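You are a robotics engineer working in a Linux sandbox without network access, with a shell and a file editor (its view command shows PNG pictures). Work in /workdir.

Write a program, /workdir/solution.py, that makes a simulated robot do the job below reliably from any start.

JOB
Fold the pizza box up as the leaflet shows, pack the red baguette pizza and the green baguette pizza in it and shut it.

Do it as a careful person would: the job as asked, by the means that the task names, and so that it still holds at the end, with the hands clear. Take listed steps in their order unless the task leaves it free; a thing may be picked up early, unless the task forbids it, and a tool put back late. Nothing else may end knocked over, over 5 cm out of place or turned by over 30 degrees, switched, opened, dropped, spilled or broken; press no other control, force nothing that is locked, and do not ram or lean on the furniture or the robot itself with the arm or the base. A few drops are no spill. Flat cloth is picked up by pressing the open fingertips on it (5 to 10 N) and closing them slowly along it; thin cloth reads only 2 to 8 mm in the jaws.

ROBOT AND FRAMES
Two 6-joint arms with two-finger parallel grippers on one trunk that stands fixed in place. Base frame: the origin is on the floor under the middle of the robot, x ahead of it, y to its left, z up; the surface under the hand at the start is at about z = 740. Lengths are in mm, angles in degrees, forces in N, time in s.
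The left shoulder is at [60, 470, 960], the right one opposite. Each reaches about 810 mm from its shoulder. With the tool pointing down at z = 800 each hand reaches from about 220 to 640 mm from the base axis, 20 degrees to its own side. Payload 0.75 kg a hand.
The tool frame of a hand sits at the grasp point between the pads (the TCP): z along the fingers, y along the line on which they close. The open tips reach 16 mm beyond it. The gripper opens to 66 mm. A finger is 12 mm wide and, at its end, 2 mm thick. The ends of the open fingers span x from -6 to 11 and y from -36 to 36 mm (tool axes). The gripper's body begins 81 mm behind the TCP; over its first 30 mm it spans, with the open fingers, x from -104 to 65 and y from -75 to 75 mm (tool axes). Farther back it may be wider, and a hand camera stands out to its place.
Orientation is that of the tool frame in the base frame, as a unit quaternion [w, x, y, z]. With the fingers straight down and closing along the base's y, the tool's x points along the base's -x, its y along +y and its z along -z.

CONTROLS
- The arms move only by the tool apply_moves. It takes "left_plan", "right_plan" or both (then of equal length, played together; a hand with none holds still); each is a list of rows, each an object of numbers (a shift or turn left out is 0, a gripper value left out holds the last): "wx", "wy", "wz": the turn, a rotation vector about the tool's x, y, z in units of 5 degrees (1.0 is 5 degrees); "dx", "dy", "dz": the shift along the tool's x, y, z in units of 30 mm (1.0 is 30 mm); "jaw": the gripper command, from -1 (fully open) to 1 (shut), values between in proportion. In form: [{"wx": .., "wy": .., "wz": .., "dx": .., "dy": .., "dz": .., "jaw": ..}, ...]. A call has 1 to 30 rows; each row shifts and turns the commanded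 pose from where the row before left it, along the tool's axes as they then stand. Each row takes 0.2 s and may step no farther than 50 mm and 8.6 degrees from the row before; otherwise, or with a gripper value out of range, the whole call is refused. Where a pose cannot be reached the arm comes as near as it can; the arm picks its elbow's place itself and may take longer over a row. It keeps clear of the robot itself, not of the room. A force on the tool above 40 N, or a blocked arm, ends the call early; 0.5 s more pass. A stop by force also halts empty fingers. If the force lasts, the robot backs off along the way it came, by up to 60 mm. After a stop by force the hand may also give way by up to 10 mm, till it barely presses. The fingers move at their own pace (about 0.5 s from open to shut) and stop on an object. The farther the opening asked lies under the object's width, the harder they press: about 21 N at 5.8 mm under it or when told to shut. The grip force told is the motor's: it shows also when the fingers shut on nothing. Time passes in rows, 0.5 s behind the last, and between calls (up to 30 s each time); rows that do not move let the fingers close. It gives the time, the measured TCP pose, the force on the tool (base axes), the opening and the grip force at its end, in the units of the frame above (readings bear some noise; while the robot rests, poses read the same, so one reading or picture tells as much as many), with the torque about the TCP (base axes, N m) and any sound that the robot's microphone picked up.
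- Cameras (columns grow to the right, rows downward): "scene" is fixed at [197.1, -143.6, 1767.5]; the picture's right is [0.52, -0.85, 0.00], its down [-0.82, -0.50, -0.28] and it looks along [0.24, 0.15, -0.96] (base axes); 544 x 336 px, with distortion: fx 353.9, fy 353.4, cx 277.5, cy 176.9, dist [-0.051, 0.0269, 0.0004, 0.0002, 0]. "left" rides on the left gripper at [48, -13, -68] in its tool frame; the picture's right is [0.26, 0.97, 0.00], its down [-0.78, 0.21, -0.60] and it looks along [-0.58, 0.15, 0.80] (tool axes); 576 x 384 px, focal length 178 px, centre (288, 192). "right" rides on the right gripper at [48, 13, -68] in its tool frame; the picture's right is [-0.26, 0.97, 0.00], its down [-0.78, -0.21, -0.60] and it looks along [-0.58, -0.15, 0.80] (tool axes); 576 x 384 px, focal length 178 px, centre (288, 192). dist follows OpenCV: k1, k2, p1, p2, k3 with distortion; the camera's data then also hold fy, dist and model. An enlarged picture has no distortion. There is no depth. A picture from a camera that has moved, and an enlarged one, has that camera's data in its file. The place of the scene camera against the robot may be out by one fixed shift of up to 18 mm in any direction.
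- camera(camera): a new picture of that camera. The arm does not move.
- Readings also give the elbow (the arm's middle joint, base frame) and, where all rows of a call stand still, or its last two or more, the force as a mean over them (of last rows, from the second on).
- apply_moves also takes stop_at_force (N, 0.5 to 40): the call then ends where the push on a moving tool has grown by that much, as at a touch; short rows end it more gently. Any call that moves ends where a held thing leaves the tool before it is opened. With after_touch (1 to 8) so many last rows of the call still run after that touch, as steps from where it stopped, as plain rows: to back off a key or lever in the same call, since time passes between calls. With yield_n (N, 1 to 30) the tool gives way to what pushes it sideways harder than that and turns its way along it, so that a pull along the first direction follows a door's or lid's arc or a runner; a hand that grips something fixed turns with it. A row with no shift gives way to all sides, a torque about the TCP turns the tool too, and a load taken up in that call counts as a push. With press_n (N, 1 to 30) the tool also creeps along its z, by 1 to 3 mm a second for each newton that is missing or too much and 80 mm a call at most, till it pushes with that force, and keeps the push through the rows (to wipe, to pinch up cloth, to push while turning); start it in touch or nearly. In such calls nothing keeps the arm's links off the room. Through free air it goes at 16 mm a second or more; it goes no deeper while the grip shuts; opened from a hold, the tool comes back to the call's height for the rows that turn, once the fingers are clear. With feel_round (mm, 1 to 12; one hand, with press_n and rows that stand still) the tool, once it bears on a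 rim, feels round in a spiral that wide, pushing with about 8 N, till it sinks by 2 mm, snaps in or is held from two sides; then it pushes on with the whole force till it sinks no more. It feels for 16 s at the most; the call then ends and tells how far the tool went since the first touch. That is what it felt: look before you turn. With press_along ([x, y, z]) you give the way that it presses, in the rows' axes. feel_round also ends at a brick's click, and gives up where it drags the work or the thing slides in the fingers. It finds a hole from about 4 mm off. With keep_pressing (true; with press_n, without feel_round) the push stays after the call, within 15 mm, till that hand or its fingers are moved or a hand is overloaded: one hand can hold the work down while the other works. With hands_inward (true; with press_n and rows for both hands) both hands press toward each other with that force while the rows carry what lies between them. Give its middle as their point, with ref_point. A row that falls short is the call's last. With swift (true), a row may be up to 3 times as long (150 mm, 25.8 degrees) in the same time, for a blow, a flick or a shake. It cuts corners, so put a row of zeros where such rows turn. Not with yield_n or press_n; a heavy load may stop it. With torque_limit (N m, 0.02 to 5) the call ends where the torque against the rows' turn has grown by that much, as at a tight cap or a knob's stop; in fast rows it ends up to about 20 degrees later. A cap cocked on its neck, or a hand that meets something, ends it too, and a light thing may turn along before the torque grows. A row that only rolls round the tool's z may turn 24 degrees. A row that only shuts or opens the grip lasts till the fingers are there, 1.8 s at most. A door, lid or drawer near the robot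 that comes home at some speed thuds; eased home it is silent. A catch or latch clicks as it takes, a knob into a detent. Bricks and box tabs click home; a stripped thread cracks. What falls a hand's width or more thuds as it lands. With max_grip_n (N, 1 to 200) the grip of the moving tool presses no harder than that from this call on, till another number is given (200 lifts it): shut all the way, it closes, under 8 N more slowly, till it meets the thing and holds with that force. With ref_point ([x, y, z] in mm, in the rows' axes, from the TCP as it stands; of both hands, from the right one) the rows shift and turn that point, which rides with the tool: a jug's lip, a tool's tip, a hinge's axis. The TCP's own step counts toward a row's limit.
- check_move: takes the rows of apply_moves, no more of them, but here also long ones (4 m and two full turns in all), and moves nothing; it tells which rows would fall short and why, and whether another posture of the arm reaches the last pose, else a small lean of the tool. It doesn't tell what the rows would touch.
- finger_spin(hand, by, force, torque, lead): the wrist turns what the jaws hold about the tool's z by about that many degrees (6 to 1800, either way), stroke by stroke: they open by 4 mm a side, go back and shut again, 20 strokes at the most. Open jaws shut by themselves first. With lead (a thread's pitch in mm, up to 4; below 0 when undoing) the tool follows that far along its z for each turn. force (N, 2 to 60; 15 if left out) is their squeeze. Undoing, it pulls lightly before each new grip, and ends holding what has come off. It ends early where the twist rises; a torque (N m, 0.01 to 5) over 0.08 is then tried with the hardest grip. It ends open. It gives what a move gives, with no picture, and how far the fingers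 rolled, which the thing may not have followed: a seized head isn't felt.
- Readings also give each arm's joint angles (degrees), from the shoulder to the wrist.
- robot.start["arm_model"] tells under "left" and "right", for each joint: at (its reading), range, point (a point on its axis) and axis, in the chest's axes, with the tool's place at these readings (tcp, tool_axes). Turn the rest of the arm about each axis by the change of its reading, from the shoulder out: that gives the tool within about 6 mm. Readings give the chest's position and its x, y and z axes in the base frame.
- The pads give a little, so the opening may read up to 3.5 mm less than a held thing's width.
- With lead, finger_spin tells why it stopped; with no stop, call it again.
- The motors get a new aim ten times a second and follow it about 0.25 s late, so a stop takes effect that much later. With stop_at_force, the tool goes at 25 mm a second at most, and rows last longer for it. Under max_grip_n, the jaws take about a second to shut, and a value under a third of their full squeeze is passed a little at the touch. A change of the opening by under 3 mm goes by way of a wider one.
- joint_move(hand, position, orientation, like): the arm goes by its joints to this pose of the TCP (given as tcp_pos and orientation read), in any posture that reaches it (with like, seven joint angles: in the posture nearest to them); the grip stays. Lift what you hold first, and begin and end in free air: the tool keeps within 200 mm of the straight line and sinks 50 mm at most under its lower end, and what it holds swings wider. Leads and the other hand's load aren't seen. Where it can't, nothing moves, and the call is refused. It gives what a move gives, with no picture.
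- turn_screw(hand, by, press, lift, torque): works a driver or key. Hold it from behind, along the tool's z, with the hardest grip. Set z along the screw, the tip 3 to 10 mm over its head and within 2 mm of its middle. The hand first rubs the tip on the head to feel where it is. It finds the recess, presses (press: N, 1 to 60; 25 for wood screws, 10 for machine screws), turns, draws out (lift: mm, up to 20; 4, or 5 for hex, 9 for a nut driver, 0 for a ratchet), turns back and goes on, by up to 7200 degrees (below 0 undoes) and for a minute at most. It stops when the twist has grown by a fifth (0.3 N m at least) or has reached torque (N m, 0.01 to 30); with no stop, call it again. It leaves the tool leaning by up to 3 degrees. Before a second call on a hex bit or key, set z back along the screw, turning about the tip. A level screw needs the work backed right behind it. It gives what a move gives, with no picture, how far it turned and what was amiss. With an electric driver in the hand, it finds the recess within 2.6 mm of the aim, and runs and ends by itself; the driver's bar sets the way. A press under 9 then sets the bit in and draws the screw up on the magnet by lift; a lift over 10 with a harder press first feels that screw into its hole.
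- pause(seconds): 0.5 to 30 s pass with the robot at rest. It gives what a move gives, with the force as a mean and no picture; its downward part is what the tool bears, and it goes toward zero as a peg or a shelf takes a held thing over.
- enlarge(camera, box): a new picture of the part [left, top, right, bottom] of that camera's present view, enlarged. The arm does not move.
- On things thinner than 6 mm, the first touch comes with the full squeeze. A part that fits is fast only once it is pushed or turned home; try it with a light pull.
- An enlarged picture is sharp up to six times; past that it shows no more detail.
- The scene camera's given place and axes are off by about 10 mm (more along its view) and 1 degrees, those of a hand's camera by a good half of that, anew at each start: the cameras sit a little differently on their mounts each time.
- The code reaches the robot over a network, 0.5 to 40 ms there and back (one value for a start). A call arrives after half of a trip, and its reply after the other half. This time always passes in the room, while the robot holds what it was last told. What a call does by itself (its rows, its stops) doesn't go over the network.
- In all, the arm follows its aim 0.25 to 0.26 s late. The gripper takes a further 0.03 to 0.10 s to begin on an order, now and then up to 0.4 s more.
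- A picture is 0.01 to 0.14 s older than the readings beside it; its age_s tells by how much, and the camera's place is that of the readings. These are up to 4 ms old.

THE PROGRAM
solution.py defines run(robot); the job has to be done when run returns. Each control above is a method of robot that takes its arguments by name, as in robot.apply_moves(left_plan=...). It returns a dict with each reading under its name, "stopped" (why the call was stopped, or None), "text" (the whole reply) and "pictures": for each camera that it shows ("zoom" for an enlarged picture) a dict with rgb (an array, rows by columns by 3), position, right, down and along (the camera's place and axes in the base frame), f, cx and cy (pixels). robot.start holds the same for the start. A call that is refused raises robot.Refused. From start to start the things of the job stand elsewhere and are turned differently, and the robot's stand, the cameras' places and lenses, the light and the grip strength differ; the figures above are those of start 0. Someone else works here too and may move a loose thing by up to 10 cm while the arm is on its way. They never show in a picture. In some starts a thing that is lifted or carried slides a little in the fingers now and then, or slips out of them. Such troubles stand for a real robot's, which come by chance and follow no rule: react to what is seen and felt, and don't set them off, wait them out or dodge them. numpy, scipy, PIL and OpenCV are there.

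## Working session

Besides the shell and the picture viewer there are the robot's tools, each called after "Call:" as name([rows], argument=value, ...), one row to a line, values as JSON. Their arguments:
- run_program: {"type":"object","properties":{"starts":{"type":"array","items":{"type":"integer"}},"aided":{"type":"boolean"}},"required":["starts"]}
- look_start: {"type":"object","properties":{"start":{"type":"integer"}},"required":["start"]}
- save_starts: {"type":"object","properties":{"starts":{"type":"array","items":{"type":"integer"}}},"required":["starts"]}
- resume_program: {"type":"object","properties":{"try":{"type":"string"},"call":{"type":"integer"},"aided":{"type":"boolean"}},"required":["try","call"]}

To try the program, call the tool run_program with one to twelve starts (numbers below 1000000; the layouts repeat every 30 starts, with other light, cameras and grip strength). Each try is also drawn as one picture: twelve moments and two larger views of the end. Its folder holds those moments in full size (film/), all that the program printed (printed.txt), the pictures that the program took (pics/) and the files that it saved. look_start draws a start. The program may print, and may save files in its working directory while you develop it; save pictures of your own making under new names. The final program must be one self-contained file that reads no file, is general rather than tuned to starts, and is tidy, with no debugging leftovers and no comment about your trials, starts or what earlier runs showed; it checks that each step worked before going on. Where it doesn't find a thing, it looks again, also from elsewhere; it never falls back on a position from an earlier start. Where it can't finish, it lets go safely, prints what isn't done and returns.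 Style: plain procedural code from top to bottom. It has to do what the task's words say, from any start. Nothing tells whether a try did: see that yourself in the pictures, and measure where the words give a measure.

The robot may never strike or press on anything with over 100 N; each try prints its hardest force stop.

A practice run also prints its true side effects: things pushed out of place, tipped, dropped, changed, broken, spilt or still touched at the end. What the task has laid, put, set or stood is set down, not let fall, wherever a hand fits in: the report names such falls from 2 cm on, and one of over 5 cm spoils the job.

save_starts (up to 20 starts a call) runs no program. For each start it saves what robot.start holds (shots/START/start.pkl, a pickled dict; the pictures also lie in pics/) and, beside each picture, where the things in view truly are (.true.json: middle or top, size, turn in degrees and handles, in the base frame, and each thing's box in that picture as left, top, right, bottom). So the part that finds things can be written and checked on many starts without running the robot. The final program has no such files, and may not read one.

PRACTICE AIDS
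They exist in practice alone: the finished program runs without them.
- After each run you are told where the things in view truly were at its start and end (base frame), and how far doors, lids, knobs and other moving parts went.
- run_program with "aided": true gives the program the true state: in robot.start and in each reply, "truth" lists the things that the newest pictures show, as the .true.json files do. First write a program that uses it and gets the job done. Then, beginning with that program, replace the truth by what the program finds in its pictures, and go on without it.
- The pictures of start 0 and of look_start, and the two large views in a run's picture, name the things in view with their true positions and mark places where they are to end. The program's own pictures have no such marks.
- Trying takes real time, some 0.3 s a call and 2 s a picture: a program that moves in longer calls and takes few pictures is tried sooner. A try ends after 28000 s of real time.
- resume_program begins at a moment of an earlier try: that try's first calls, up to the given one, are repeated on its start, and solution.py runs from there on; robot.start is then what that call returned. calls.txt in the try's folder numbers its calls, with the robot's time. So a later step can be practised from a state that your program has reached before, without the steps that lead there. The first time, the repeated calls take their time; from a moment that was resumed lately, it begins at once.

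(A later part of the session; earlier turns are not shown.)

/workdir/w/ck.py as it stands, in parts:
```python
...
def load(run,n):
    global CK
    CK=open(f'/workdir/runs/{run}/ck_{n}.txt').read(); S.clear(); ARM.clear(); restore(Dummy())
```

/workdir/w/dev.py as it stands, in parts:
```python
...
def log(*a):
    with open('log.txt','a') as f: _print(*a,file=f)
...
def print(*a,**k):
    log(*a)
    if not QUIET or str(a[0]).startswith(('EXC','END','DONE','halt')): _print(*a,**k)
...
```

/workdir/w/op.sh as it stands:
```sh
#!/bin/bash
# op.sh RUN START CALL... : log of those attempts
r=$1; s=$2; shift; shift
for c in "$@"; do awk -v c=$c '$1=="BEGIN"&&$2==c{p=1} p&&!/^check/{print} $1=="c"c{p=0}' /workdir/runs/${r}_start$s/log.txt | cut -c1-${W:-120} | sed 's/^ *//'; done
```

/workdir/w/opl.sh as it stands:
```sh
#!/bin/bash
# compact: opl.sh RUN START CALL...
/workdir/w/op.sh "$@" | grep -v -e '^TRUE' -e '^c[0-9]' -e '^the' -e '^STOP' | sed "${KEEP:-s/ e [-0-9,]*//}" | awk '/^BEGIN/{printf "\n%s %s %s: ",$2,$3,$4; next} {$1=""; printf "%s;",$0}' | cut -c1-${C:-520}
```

```bash
cd /workdir; KEEP='s/xx//' C=400 w/opl.sh 086 13 83 97 161 178 206 688; KEEP='s/xx//' C=400 w/opl.sh 086 7 138 156; grep -h STOP runs/086_start7/log.txt | head -5; W=150 w/op.sh 086 13 383 847 879 965
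```

```text
83 bend ns:  shut -92,34,30 e 0,1,3 f -2,1,1 o 0,23;
97 bend ns:  shut -85,33,39 e -6,2,-5 f -2,1,7 o 2,33 ns=86; roll 23 -69,34,36 e -9,1,-5 f 1,0,9 o 2,33 ns=111; roll 41 -70,36,29 e 0,-1,-4 f 2,-1,11 o 2,33 ns=131; roll 46 -67,36,26 e -1,-1,-2 f 0,0,14 o 2,33 ns=137 nfe=-4 nbe=-4;
161 bend fs:  shut 96,-35,31 e -4,-6,0 f 5,-2,3 o 8,33 fs=42; shut 95,-34,31 e -4,-6,0 f -2,1,1 o 0,23 fs=28;
178 bend fs:  shut 98,-16,24 e -7,-4,7 f 4,-2,1 o 5,33; shut 98,-15,23 e -6,-5,8 f -1,0,1 o 5,33; shut 98,-15,24 e -7,-5,7 f -1,0,0 o 0,26 fs=24;
206 bend fs:  shut 96,4,35 e -5,-4,-3 f 1,0,7 o 2,33 fs=84; roll 23 83,2,33 e -3,-2,-4 f -4,0,10 o 2,33 fs=111; roll 41 74,1,26 e -2,-1,-2 f -5,2,17 o 2,33 fs=132; roll 46 73,0,23 e -2,0,-1 f 1,0,14 o 2,33 fs=138 ffe=-5 fbe=-5;
688 bend nw:  shut -80,252,30 e -7,-2,-8 f -6,0,22 o 4,19 nw=75; shut -76,252,31 e -11,-2,-9 f 1,0,0 o 0,26 nw=41;

138 bend fs:  shut 96,-16,25 e -5,-4,3 f 4,-2,1 o 4,6 fs=81; shut 94,-16,25 e -2,-4,3 f 1,-1,0 o 6,4 fs=76; shut 93,-16,25 e -1,-4,2 f 1,-1,0 o 8,6 fs=73;
156 bend fs:  shut 99,-15,24 e -8,-5,4 f 2,0,0 o 3,14 t1 fs=82; roll 23 90,-14,20 e -9,-6,5 f 3,-2,4 o 3,13 fs=106; roll 41 72,-16,17 e 2,-4,4 f 2,-1,5 o 2,21 fs=129; roll 46 71,-20,16 e 2,0,4 f 1,0,2 o 2,21 fs=134;
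   STOP 58 stopped in row 4 (left hand): the force on the tool passed its limit a
   STOP 143 stopped in row 8 (left hand): the held thing left the tool; the comman
   STOP 161 stopped in row 10 (left hand): the held thing left the tool; the comma
   STOP 164 stopped in row 2 (left hand): the held thing left the tool; the comman
   STOP 165 stopped (left hand): the held thing left the tool; the commanded pose 
BEGIN 383 front
l holds -1,21,2 e 1,-1,1 f 1,-1,24 o 0,26 T=0
r  2,-187,21 e -2,10,0 f -7,-19,19 o 66,1 
the right hand is caught
TRUE [390, 136, 741] -10.0 ns=78 fs=80? nfe=89? ffe=87? nbe=93 fbe=96 I=7?
c383 front r12 392,135,-10 q87 
BEGIN 847 pack red
r down 170,-208,15 e -4,-4,-10 f -4,-3,5 o 58,0 
r grip 173,-209,16 e -7,-2,-10 f 0,-1,7 o 41,11 
r set -34,11,6 e 2,1,2 f -3,-5,5 o 41,10 
r set -33,12,6 e 2,0,2 f 1,3,6 o 41,10 
the red pizza is not where it should be
TRUE [403, 98, 741] 2.0 ns=90? fs=90? nfe=90? ffe=90? nbe=91 fbe=94 F=90? T=93? I=86? B=38 lid=7 nw=86 fw=85 flap=63
c847 pack red r-2 405,96,2 q71 
BEGIN 879 pack red
l down -32,-13,5 e -1,-2,0 f 1,1,0 o 58,0 
l grip -33,-14,4 e 0,-1,2 f 1,1,3 o 42,10 
l set 29,7,4 e 2,-3,2 f -4,3,6 o 42,10 
l set 29,7,3 e 2,-3,3 f -2,2,8 o 42,10 
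TRUE [405, 97, 741] 2.0 ns=90? fs=90? nfe=90? ffe=90? nbe=91 fbe=94 F=90? T=93? I=86? B=37 lid=7 nw=86 fw=85 flap=63
c879 pack red l3 406,95,2 q71 
BEGIN 965 lid
r clamps 5,-93,21 e 1,0,2 f -2,-2,6 o 8,33 
l  0,188,203 e 0,3,-3 f 0,1,-2 o 0,24 lid=10
l  -1,80,220 e 1,3,0 f -2,2,0 o 0,24 B=84 lid=14
l  1,41,172 e 0,-1,0 f 0,1,2 o 0,24 B=90 lid=26
l  0,32,145 e 0,0,1 f 1,1,2 o 0,25 lid=36
l  0,26,123 e 0,0,1 f 2,1,3 o 0,24 lid=46 fw=87
l  -1,23,107 e 1,-1,2 f -1,0,3 o 0,24 lid=55 nw=88
l  -1,18,93 e 1,1,0 f 0,-1,2 o 0,24 lid=64
l  0,17,92 e 0,1,0 f 0,-1,2 o 0,24 
r  -7,-108,86 e 1,-2,0 f -4,-2,0 o 0,23 
l  1,17,92 e -1,0,-1 f -1,3,7 o 0,24 flap=80
r  -3,-97,78 e -2,3,4 f -4,-6,-1 o 0,23 
l  2,17,93 e -1,-1,-3 f -3,5,10 o 0,24 flap=98
r  -3,-82,73 e -2,1,3 f 0,-3,-3 o 0,24 
l  1,15,85 e -1,0,-1 f -2,2,9 o 0,24 lid=70
r  -6,-84,62 e 0,2,7 f 5,1,-4 o 0,24 
l  0,16,74 e 0,-1,3 f 0,2,4 o 0,24 B=89 lid=79 flap=104
r  -9,-81,60 e 3,-2,4 f 3,1,-2 o 0,24 
l  -1,17,66 e 1,-3,6 f 1,1,3 o 0,24 fbe=92 lid=86 flap=91
r  -7,-82,61 e 2,-2,2 f 5,1,1 o 0,24 
l  -1,16,65 e 1,-2,3 f -1,2,5 o 0,24 
r  -6,-82,65 e 1,-3,-3 f 4,2,-2 o 0,24 
l  -1,14,60 e 0,-1,3 f -1,1,3 o 0,24 fbe=90 lid=89
r  -2,-122,76 e -3,3,-5 f 3,2,-1 o 0,24 
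l  0,13,54 e 0,-1,2 f 0,-1,3 o 0,24 lid=92 flap=88
r  -4,-129,83 e -1,0,-2 f 2,2,-2 o 0,23 
l  0,13,54 e 0,-1,2 f 0,1,3 o 0,24 
r  -4,-129,83 e -1,0,-2 f 3,3,-1 o 0,24 
l held 0,13,53 e 0,-1,3 f -1,1,3 o 0,24 
l off 3,40,105 e -2,1,-7 f 2,-1,-2 o 0,24 lid=94 flap=86
TRUE [402, 100, 741] 2.0 ns=90 fs=90? nfe=90? ffe=90? nbe=90 fbe=90 F=90? T=93? I=87? B=88 lid=94 nw=88 fw=88? flap=86?
c965 lid l6 404,104,2 q80 F=83 I=83 B=94 lid=88 flap=88 !fbe:90/96 B:88/94 lid:94/88 pose [-0.3  5.8 -0.6]
```

```bash
cd /workdir; ls runs/086_start7 | grep -v ck_; sed -n '136,156p' runs/086_start7/calls.txt | cut -c1-200; python3 - <<'E'
import pickle,numpy as np
L=pickle.load(open('runs/086_start7/log.pkl','rb'))
t0=None
for a,r,b in L:
    if 300<r['time_s']<345 or 0: pass
import re
txt=open('runs/086_start7/calls.txt').read().split('\n')
print(txt[0])
E
```

```text
calls.txt
film
film.png
log.pkl
log.txt
pics
printed.txt
solution.py
136 267.0 s apply_moves
137 273.0 s apply_moves
138 273.0 s enlarge
139 278.9 s apply_moves
140 278.9 s enlarge
141 279.8 s apply_moves
142 280.7 s apply_moves
143 282.9 s apply_moves
144 283.6 s joint_move
145 284.3 s joint_move
146 286.5 s apply_moves
147 287.7 s apply_moves
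148 293.9 s apply_moves
149 295.1 s apply_moves
150 301.2 s apply_moves
151 302.2 s apply_moves
152 303.3 s apply_moves
153 304.3 s apply_moves
154 305.2 s apply_moves
155 309.8 s apply_moves
156 309.9 s enlarge
1 0.8 s joint_move
```

```bash
cd /workdir; python3 - <<'E'
import pickle,numpy as np
L=pickle.load(open('runs/086_start7/log.pkl','rb'))
for a,r,b in L:
    if 262<r['time_s']<335: print(r['time_s'],r['left_opening'],r['left_finger_force'],r['left_ft_force'],(r['stopped'] or '')[:200])
E
W=150 w/op.sh 086 7 122 138
```

```text
263.8 47.8 20.9 [6.0, 0.5, 31.1] 
265.1 25.8 20.6 [-1.9, 1.7, 9.0] 
266.0 65.1 0.0 [1.9, -1.4, -1.2] 
267.0 65.1 0.1 [1.1, -1.0, -1.7] 
273.0 65.1 0.0 [0.2, -0.3, 0.3] 
278.9 65.1 0.0 [-3.0, 1.7, -0.6] 
279.8 65.1 0.1 [-0.8, 1.0, 0.4] 
280.7 65.1 0.0 [0.1, -0.5, -0.4] 
282.9 20.9 1.9 [-2.8, 0.9, -0.5] stopped in row 8 (left hand): the held thing left the tool; the commanded pose is now the measured one
283.6 18.5 2.9 [3.6, -2.2, -0.2] 
284.3 18.4 3.0 [2.8, -3.1, -0.6] 
286.5 4.4 5.8 [4.0, -2.1, 1.0] 
287.7 6.4 3.7 [2.6, -1.8, 0.0] 
293.9 6.4 3.8 [1.3, -1.1, -0.2] 
295.1 7.9 5.3 [0.3, 0.2, -0.2] 
301.2 7.9 5.7 [0.7, -0.7, 0.2] 
302.2 7.3 4.6 [-1.1, 0.6, -1.3] 
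303.3 23.5 0.0 [1.9, -0.2, -0.5] 
304.3 23.5 0.0 [0.0, -0.8, -1.2] 
305.2 23.5 0.2 [1.2, 1.1, 0.0] 
309.8 66.0 0.0 [1.7, -1.0, 0.6] 
315.4 66.0 0.1 [-2.8, 1.1, 0.3] 
316.3 66.0 0.1 [-0.6, 0.1, 0.3] 
317.2 66.0 0.0 [0.3, -0.2, 0.2] 
319.8 15.1 1.0 [-2.3, 1.5, 0.3] stopped in row 10 (left hand): the held thing left the tool; the commanded pose is now the measured one
321.0 11.4 4.1 [3.1, -2.2, -1.3] 
321.8 11.3 4.2 [3.0, -1.4, -0.9] 
322.7 7.7 3.4 [-2.8, 1.1, 0.0] stopped in row 2 (left hand): the held thing left the tool; the commanded pose is now the measured one
323.6 6.8 3.5 [-1.5, 1.5, -0.5] stopped (left hand): the held thing left the tool; the commanded pose is now the measured one
324.8 6.3 2.6 [-1.5, 1.2, 0.4] 
326.2 2.9 13.6 [2.0, -0.2, 0.3] 
327.9 3.0 12.7 [2.9, -2.0, 4.2] 
329.3 2.2 20.9 [2.0, -0.7, 4.7] 
330.4 1.9 20.7 [0.7, 0.0, 1.7] 
BEGIN 122 lift fs
l landed (0, 1) 48 91,-40,3 e 1,0,0 f 0,0,17 o 66,0 
l grip 88,-40,3 e -2,0,0 f 9,-3,17 o 50,21 fs=12
l 12 86,-39,2 e -3,-1,0 f 10,-3,22 o 50,21 fs=25
l 24 86,-39,2 e -3,-1,1 f 7,0,25 o 49,21 fs=37
l 36 86,-40,2 e -3,-1,0 f 2,2,28 o 49,21 fs=49
l 48 86,-41,2 e -3,0,0 f 6,1,26 o 48,21 fs=61
TRUE [406, 196, 741] 0.0 fs=35?
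c122 lift fs l11 403,195,0 q97 fs=35
BEGIN 138 bend fs
STOP 143 stopped in row 8 (left hand): the held thing left the tool; the comman
l shut 96,-16,25 e -5,-4,3 f 4,-2,1 o 4,6 fs=81
l shut 94,-16,25 e -2,-4,3 f 1,-1,0 o 6,4 fs=76
l shut 93,-16,25 e -1,-4,2 f 1,-1,0 o 8,6 fs=73
the fingers did not shut on the far side
TRUE [379, 202, 742] -1.0 fs=42?
c138 bend fs l12 377,201,-1 q96 
```

```bash
cd /workdir; W=200 w/op.sh 086 13 197; python3 - <<'E'
import pickle,numpy as np
for s in (13,2):
  L=pickle.load(open(f'runs/086_start{s}/log.pkl','rb'))
  for k,(a,r,b) in enumerate(L):
    if 'short by' in r['text']:
        print([l for l in r['text'].split('\n') if 'short by' in l][0][:420]); print(r['left_tcp_pos'],r['left_orientation'],r['left_joint angles'],'want',a['left'][3][0].round(), 'prev',L[k-1][1]['left_tcp_pos'], 'R',r['right_tcp_pos'],r['right_orientation'])
E
```

```text
BEGIN 197 drag 
TEXT left hand out of reach, approached as far as the arm can: row 16 (row 16: the arm would meet the robot's body; short by 
the arm stopped: it fell short
TRUE [303, 172, 741] -8.0 ns=80 fs=24
c197 drag  l12 304,171,-8 q93 
left hand out of reach, approached as far as the arm can: row 16 (row 16: the arm would meet the robot's body; short by 7.0 mm and 2.0 degrees)
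[216.3, 194.0, 836.2] [-0.013, -0.652, 0.758, 0.01] [59.4, 9.1, 0.0, 125.5, 2.3, 46.2, 139.2] want [208. 183. 841.] prev [274.2, 469.4, 995.5] R [267.0, -402.1, 1001.0] [0.002, 0.0, 1.0, 0.003]
left hand out of reach, approached as far as the arm can: row 27 (row 27: the arm would meet the other arm; short by 3.0 mm and 0.0 degrees)
[313.0, -17.0, 907.7] [0.27, 0.659, 0.644, 0.281] [77.3, 36.2, 0.0, 77.4, -50.5, 65.3, 7.8] want [311. -16. 855.] prev [343.1, 498.5, 1008.3] R [391.7, 2.4, 757.0] [0.004, 0.01, 1.0, 0.024]
left hand out of reach, approached as far as the arm can: row 12 (row 12: the arm would meet the other arm; short by 11.0 mm and 0.0 degrees)
[290.1, 17.7, 913.4] [0.207, 0.742, 0.609, 0.19] [74.3, 25.2, 0.0, 89.4, -36.1, 56.8, -9.0] want [286.  18. 853.] prev [328.8, 52.7, 952.8] R [368.5, 15.4, 758.1] [0.006, 0.1, 0.995, 0.022]
```

```bash
cd /workdir; KEEP='s/xx//' C=700 w/opl.sh 086 2 223 244; KEEP='s/xx//' C=700 w/opl.sh 086 13 232;  W=150 w/op.sh 086 13 908 939; cat w/ed.py
```

```text
223 overfold fs:  shut 93,22,40 e -2,-2,5 f 0,-1,0 o 2,30 fs=90; 21 80,24,37 e -4,-4,4 f 3,-2,1 o 2,29 fs=110; 42 62,22,30 e 1,-2,3 f 1,1,2 o 2,28 fs=131; 52,15,24 e 4,5,3 f 1,1,3 o 10,1 fs=120; 46,17,18 e 7,3,5 f 2,-1,4 o 10,2 fs=130; 45,17,15 e 6,3,5 f 2,-1,8 o 11,4 fs=135; 46,17,15 e 5,3,4 f 2,-1,8 o 11,3; 46,17,15 e 5,3,4 f 1,0,8 o 11,3; 47,18,16 e 3,2,3 f 1,-3,5 o 10,2 fs=131; 49,21,15 e 1,-1,4 f 1,-1,2 o 10,1 fs=124; 48,24,14 e 2,-4,5 f 0,1,1 o 10,1 fs=121;
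244 overfold fs:  shut 92,1,43 e -1,-1,1 f 4,-3,3 o 2,29 fs=90; 21 77,2,41 e -1,-2,1 f 3,-3,4 o 2,29 fs=110; 42 62,2,32 e 1,-2,1 f 0,-2,10 o 2,29 fs=133; 58,4,25 e -1,-4,3 f 4,-1,9 o 11,4 fs=138 ffe=-3 fbe=-3; 56,4,23 e -2,-4,1 f 6,1,14 o 12,6 fs=141 ffe=-8 fbe=-8; 54,4,21 e -2,-4,0 f 8,1,17 o 12,8 fs=144 ffe=-15 fbe=-15; 52,4,19 e -1,-4,0 f 7,2,19 o 13,8 fs=147 ffe=-24 fbe=-24; 51,4,18 e -1,-4,1 f 7,5,18 o 13,8 fs=149 ffe=-28 fbe=-28; 51,4,18 e 0,-4,2 f 5,4,19 o 13,8 ffe=-31 fbe=-32; 50,3,17 e 1,-3,2 f 5,5,17 o 13,8 fs=151 ffe=-36 fbe=-36; 49,3,16 e 1,-3,3 f 4,7,17 o 13,8 ffe=-41 fbe=-41; 49,3,16 e 1,-3,4 f 2,6,17 o 12,6 fs=154 ffe=-47 fbe=-47;

232 overfold fs:  shut 94,-1,43 e -2,0,1 f 5,-3,5 o 2,33 fs=90; 21 77,1,41 e -1,-1,1 f 2,-3,3 o 2,33 fs=111; 42 62,1,32 e 1,-1,1 f 2,-1,8 o 2,33 fs=133; 57,3,25 e 0,-3,3 f 4,1,9 o 11,4 fs=138 ffe=-3 fbe=-3; 55,3,23 e -1,-3,1 f 6,1,15 o 12,6 fs=141 ffe=-8 fbe=-8; 53,3,21 e -2,-3,0 f 4,3,20 o 12,8 fs=144 ffe=-15 fbe=-15; 52,3,20 e -2,-3,0 f 4,3,20 o 12,8 fs=146 ffe=-21 fbe=-21; 51,3,18 e -1,-3,1 f 5,4,20 o 12,8 fs=148 ffe=-26 fbe=-26; 51,3,18 e 0,-3,1 f 6,2,18 o 12,8 ffe=-30 fbe=-30; 51,3,17 e 0,-3,2 f 4,4,19 o 12,7 fs=150 ffe=-34 fbe=-35; 50,3,16 e 1,-3,3 f 6,3,16 o 12,8 ffe=-40 fbe=-40; 49,3,15 e 1,-3,4 f 4,5,17 o 12,7 fs=154 ffe=-46 fbe=-46;
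BEGIN 908 pack green
r down 146,-277,16 e 1,1,1 f -2,-2,1 o 58,0 
r grip 146,-275,15 e 1,0,2 f -3,-1,1 o 42,9 
r set -32,12,6 e 1,0,2 f 0,0,1 o 42,10 
r set -32,12,6 e 1,0,2 f 1,0,10 o 42,10 
the green pizza is not where it should be
TRUE [402, 96, 741] 2.0 ns=90? fs=90? nfe=90? ffe=90? nbe=91 fbe=94 F=90? T=93? I=86? B=37 lid=7 nw=86 fw=85 flap=63
c908 pack green r3 404,94,2 q70 
BEGIN 939 pack green
l down -32,-1,7 e -1,-1,-1 f 0,0,1 o 58,0 
l grip -31,-1,5 e -1,-1,0 f 0,-1,3 o 42,9 
l set -33,7,5 e 2,-3,0 f -4,4,7 o 42,10 
l set -33,7,5 e 1,-3,0 f -2,0,9 o 42,10 
TRUE [402, 96, 741] 2.0 ns=90? fs=90? nfe=90? ffe=90? nbe=91 fbe=94 F=90? T=93? I=86? B=37 lid=7 nw=86 fw=85 flap=63
c939 pack green l12 404,94,2 q70 
class Ed:
    def __init__(s,f): s.p=f'/workdir/w/{f}.py'; s.s=open(s.p).read()
    def rep(s,a,b):
        assert s.s.count(a)==1,(s.s.count(a),a); s.s=s.s.replace(a,b); s.save()
    def cut(s,a,b,new):
        i=s.s.index(a); j=s.s.index(b,i); s.s=s.s[:i]+new+s.s[j:]; s.save()
    def save(s): open(s.p,'w').write(s.s)
```

```bash
cd /workdir; cat w/v1.py; cat /tmp/b1.py; ls runs/086_start7/pics | tr '\n' ' ' | tail -c 900; sed -n '645,656p' runs/086_start7/calls.txt; W=200 w/op.sh 086 7 606 | tail -5
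```

```text
import pickle,time,sys,json,glob
exec(open('/workdir/w/core.py').read()+open('/workdir/w/model.py').read()+open('/workdir/w/sight.py').read())
np.set_printoptions(precision=1,suppress=True,linewidth=200)
for h in HANDS: ARM[h]=dict(root=shoulder(h),q=np.zeros(6),offset=np.zeros(6))
def draw(pic,box,fold,k=2):
    panel,flat,uv,ac=borders(pic,box,fold); sup=support(pic,box,fold)[1]
    im=cv2.resize(pic['rgb'][...,::-1],None,fx=k,fy=k,interpolation=cv2.INTER_CUBIC)
    for p,s in zip(uv,sup): cv2.circle(im,tuple(int(((v+.5)*k-.5)*16) for v in p),20,(0,int(255*s),int(255*(1-s))),-1,cv2.LINE_AA,4)
    return im
SH=dict(zip(['near side','far side','near front ear','far front ear','near back ear','far back ear','front wall','wall top','inner wall','back wall','lid','near wing','far wing','flap'],'ns fs nfe ffe nbe fbe F T I B lid nw fw flap'.split()))
def shot(s):
    st=pickle.load(open(f'/workdir/shots/{s}/start.pkl','rb')); S.clear(); S.update(reply=st,fold=dict.fromkeys(PANELS,0.),pizzas={})
    for h in HANDS: ARM[h]['q']=read_joints(h); ARM[h].pop('mount',0)
    t=json.load(open(f'/workdir/shots/{s}/pics/000_scene.true.json')); t=t['things'] if isinstance(t,dict) else t
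    return develop('scene',st['pictures']['scene']),{x['name']:x for x in t}
def load(f):
    c=json.load(open(f[:-3]+'json')); c['rgb']=cv2.imread(f)[...,::-1].copy(); return c
exec(open('/workdir/w/v1.py').read())
import base64,zlib
def ck(f):
    s,a,d,st=pickle.loads(zlib.decompress(base64.b64decode(open(f).read()))); S.update(s); ARM.update(a)
ck('/workdir/runs/085_start7/ck_114.txt'); before=dict(S['fold']); box0=S['box']
ck('/workdir/runs/085_start7/ck_132.txt'); pic=develop('scene',load('/workdir/runs/085_start7/pics/158_zoom.png'))
for a in (-8,0,33,60,70,78,82,85,88,95):
    f={**before,'far side':a}; p,b=support(pic,S['box'],f); k=np.isin(p,[list(PANELS).index(n) for n in family('far side')])
    print(a,round(merit(pic,S['box'],f),1),k.sum(),b[k].mean().round(2))
a=draw(pic,S['box'],{**before,'far side':85}); b=cv2.resize(np.uint8(np.clip(pic['white'],0,1)*255),None,fx=2,fy=2)
cv2.imwrite('/tmp/o.png',np.r_[a[40:400,300:900],cv2.cvtColor(b,8)[40:400,300:900]])
hoped={**before,'far side':85.}
st=follow_box(pic,list(product((box0,spot_box(pic,40,9)),[hoped,before])),['far side'],4); print({SH[k]:round(v) for k,v in st[1].items() if k!='base'})
m.json 567_zoom.png 568_scene.json 568_scene.png 570_zoom.json 570_zoom.png 579_zoom.json 579_zoom.png 581_zoom.json 581_zoom.png 589_zoom.json 589_zoom.png 590_scene.json 590_scene.png 592_zoom.json 592_zoom.png 601_zoom.json 601_zoom.png 603_zoom.json 603_zoom.png 652_zoom.json 652_zoom.png 653_scene.json 653_scene.png 655_zoom.json 655_zoom.png 700_zoom.json 700_zoom.png 701_scene.json 701_scene.png 702_zoom.json 702_zoom.png 703_scene.json 703_scene.png 705_zoom.json 705_zoom.png 714_zoom.json 714_zoom.png 716_zoom.json 716_zoom.png 724_zoom.json 724_zoom.png 726_zoom.json 726_zoom.png 734_zoom.json 734_zoom.png 735_scene.json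 735_scene.png 736_zoom.json 736_zoom.png 738_zoom.json 738_zoom.png 746_zoom.json 746_zoom.png 748_zoom.json 748_zoom.png 756_zoom.json 756_zoom.png 757_scene.json 757_scene.png 758_zoom.json 758_zoom.png 759_scene.json 759_scene.png 760_zoom.json 760_zoom.png 645 1282.0 s apply_moves
646 1282.9 s apply_moves
647 1284.0 s apply_moves
648 1285.0 s apply_moves
649 1286.1 s apply_moves
650 1290.9 s apply_moves
651 1295.7 s apply_moves
652 1295.7 s enlarge
653 1296.5 s camera
654 1297.2 s enlarge
655 1303.4 s camera
656 1312.3 s apply_moves
r shut 0,-92,2 e 0,4,4 f 1,5,0 o 26,18 I=107
r shut 0,-92,2 e 0,4,4 f 2,4,1 o 26,19 T=49 I=109
the inner wall does not go down
TRUE [436, -28, 764] -8.0 t7 ns=88 fs=89? nfe=88 ffe=86 nbe=86? fbe=76? F=51 T=49 I=67 B=2? lid=3?
c606 wall r4 450,-39,-5 q66 F=15 T=34 I=53 nw=9 !F:51/15 T:49/34 I:67/53 nw:0/9 pose [16.  -9.6  3.2]
```

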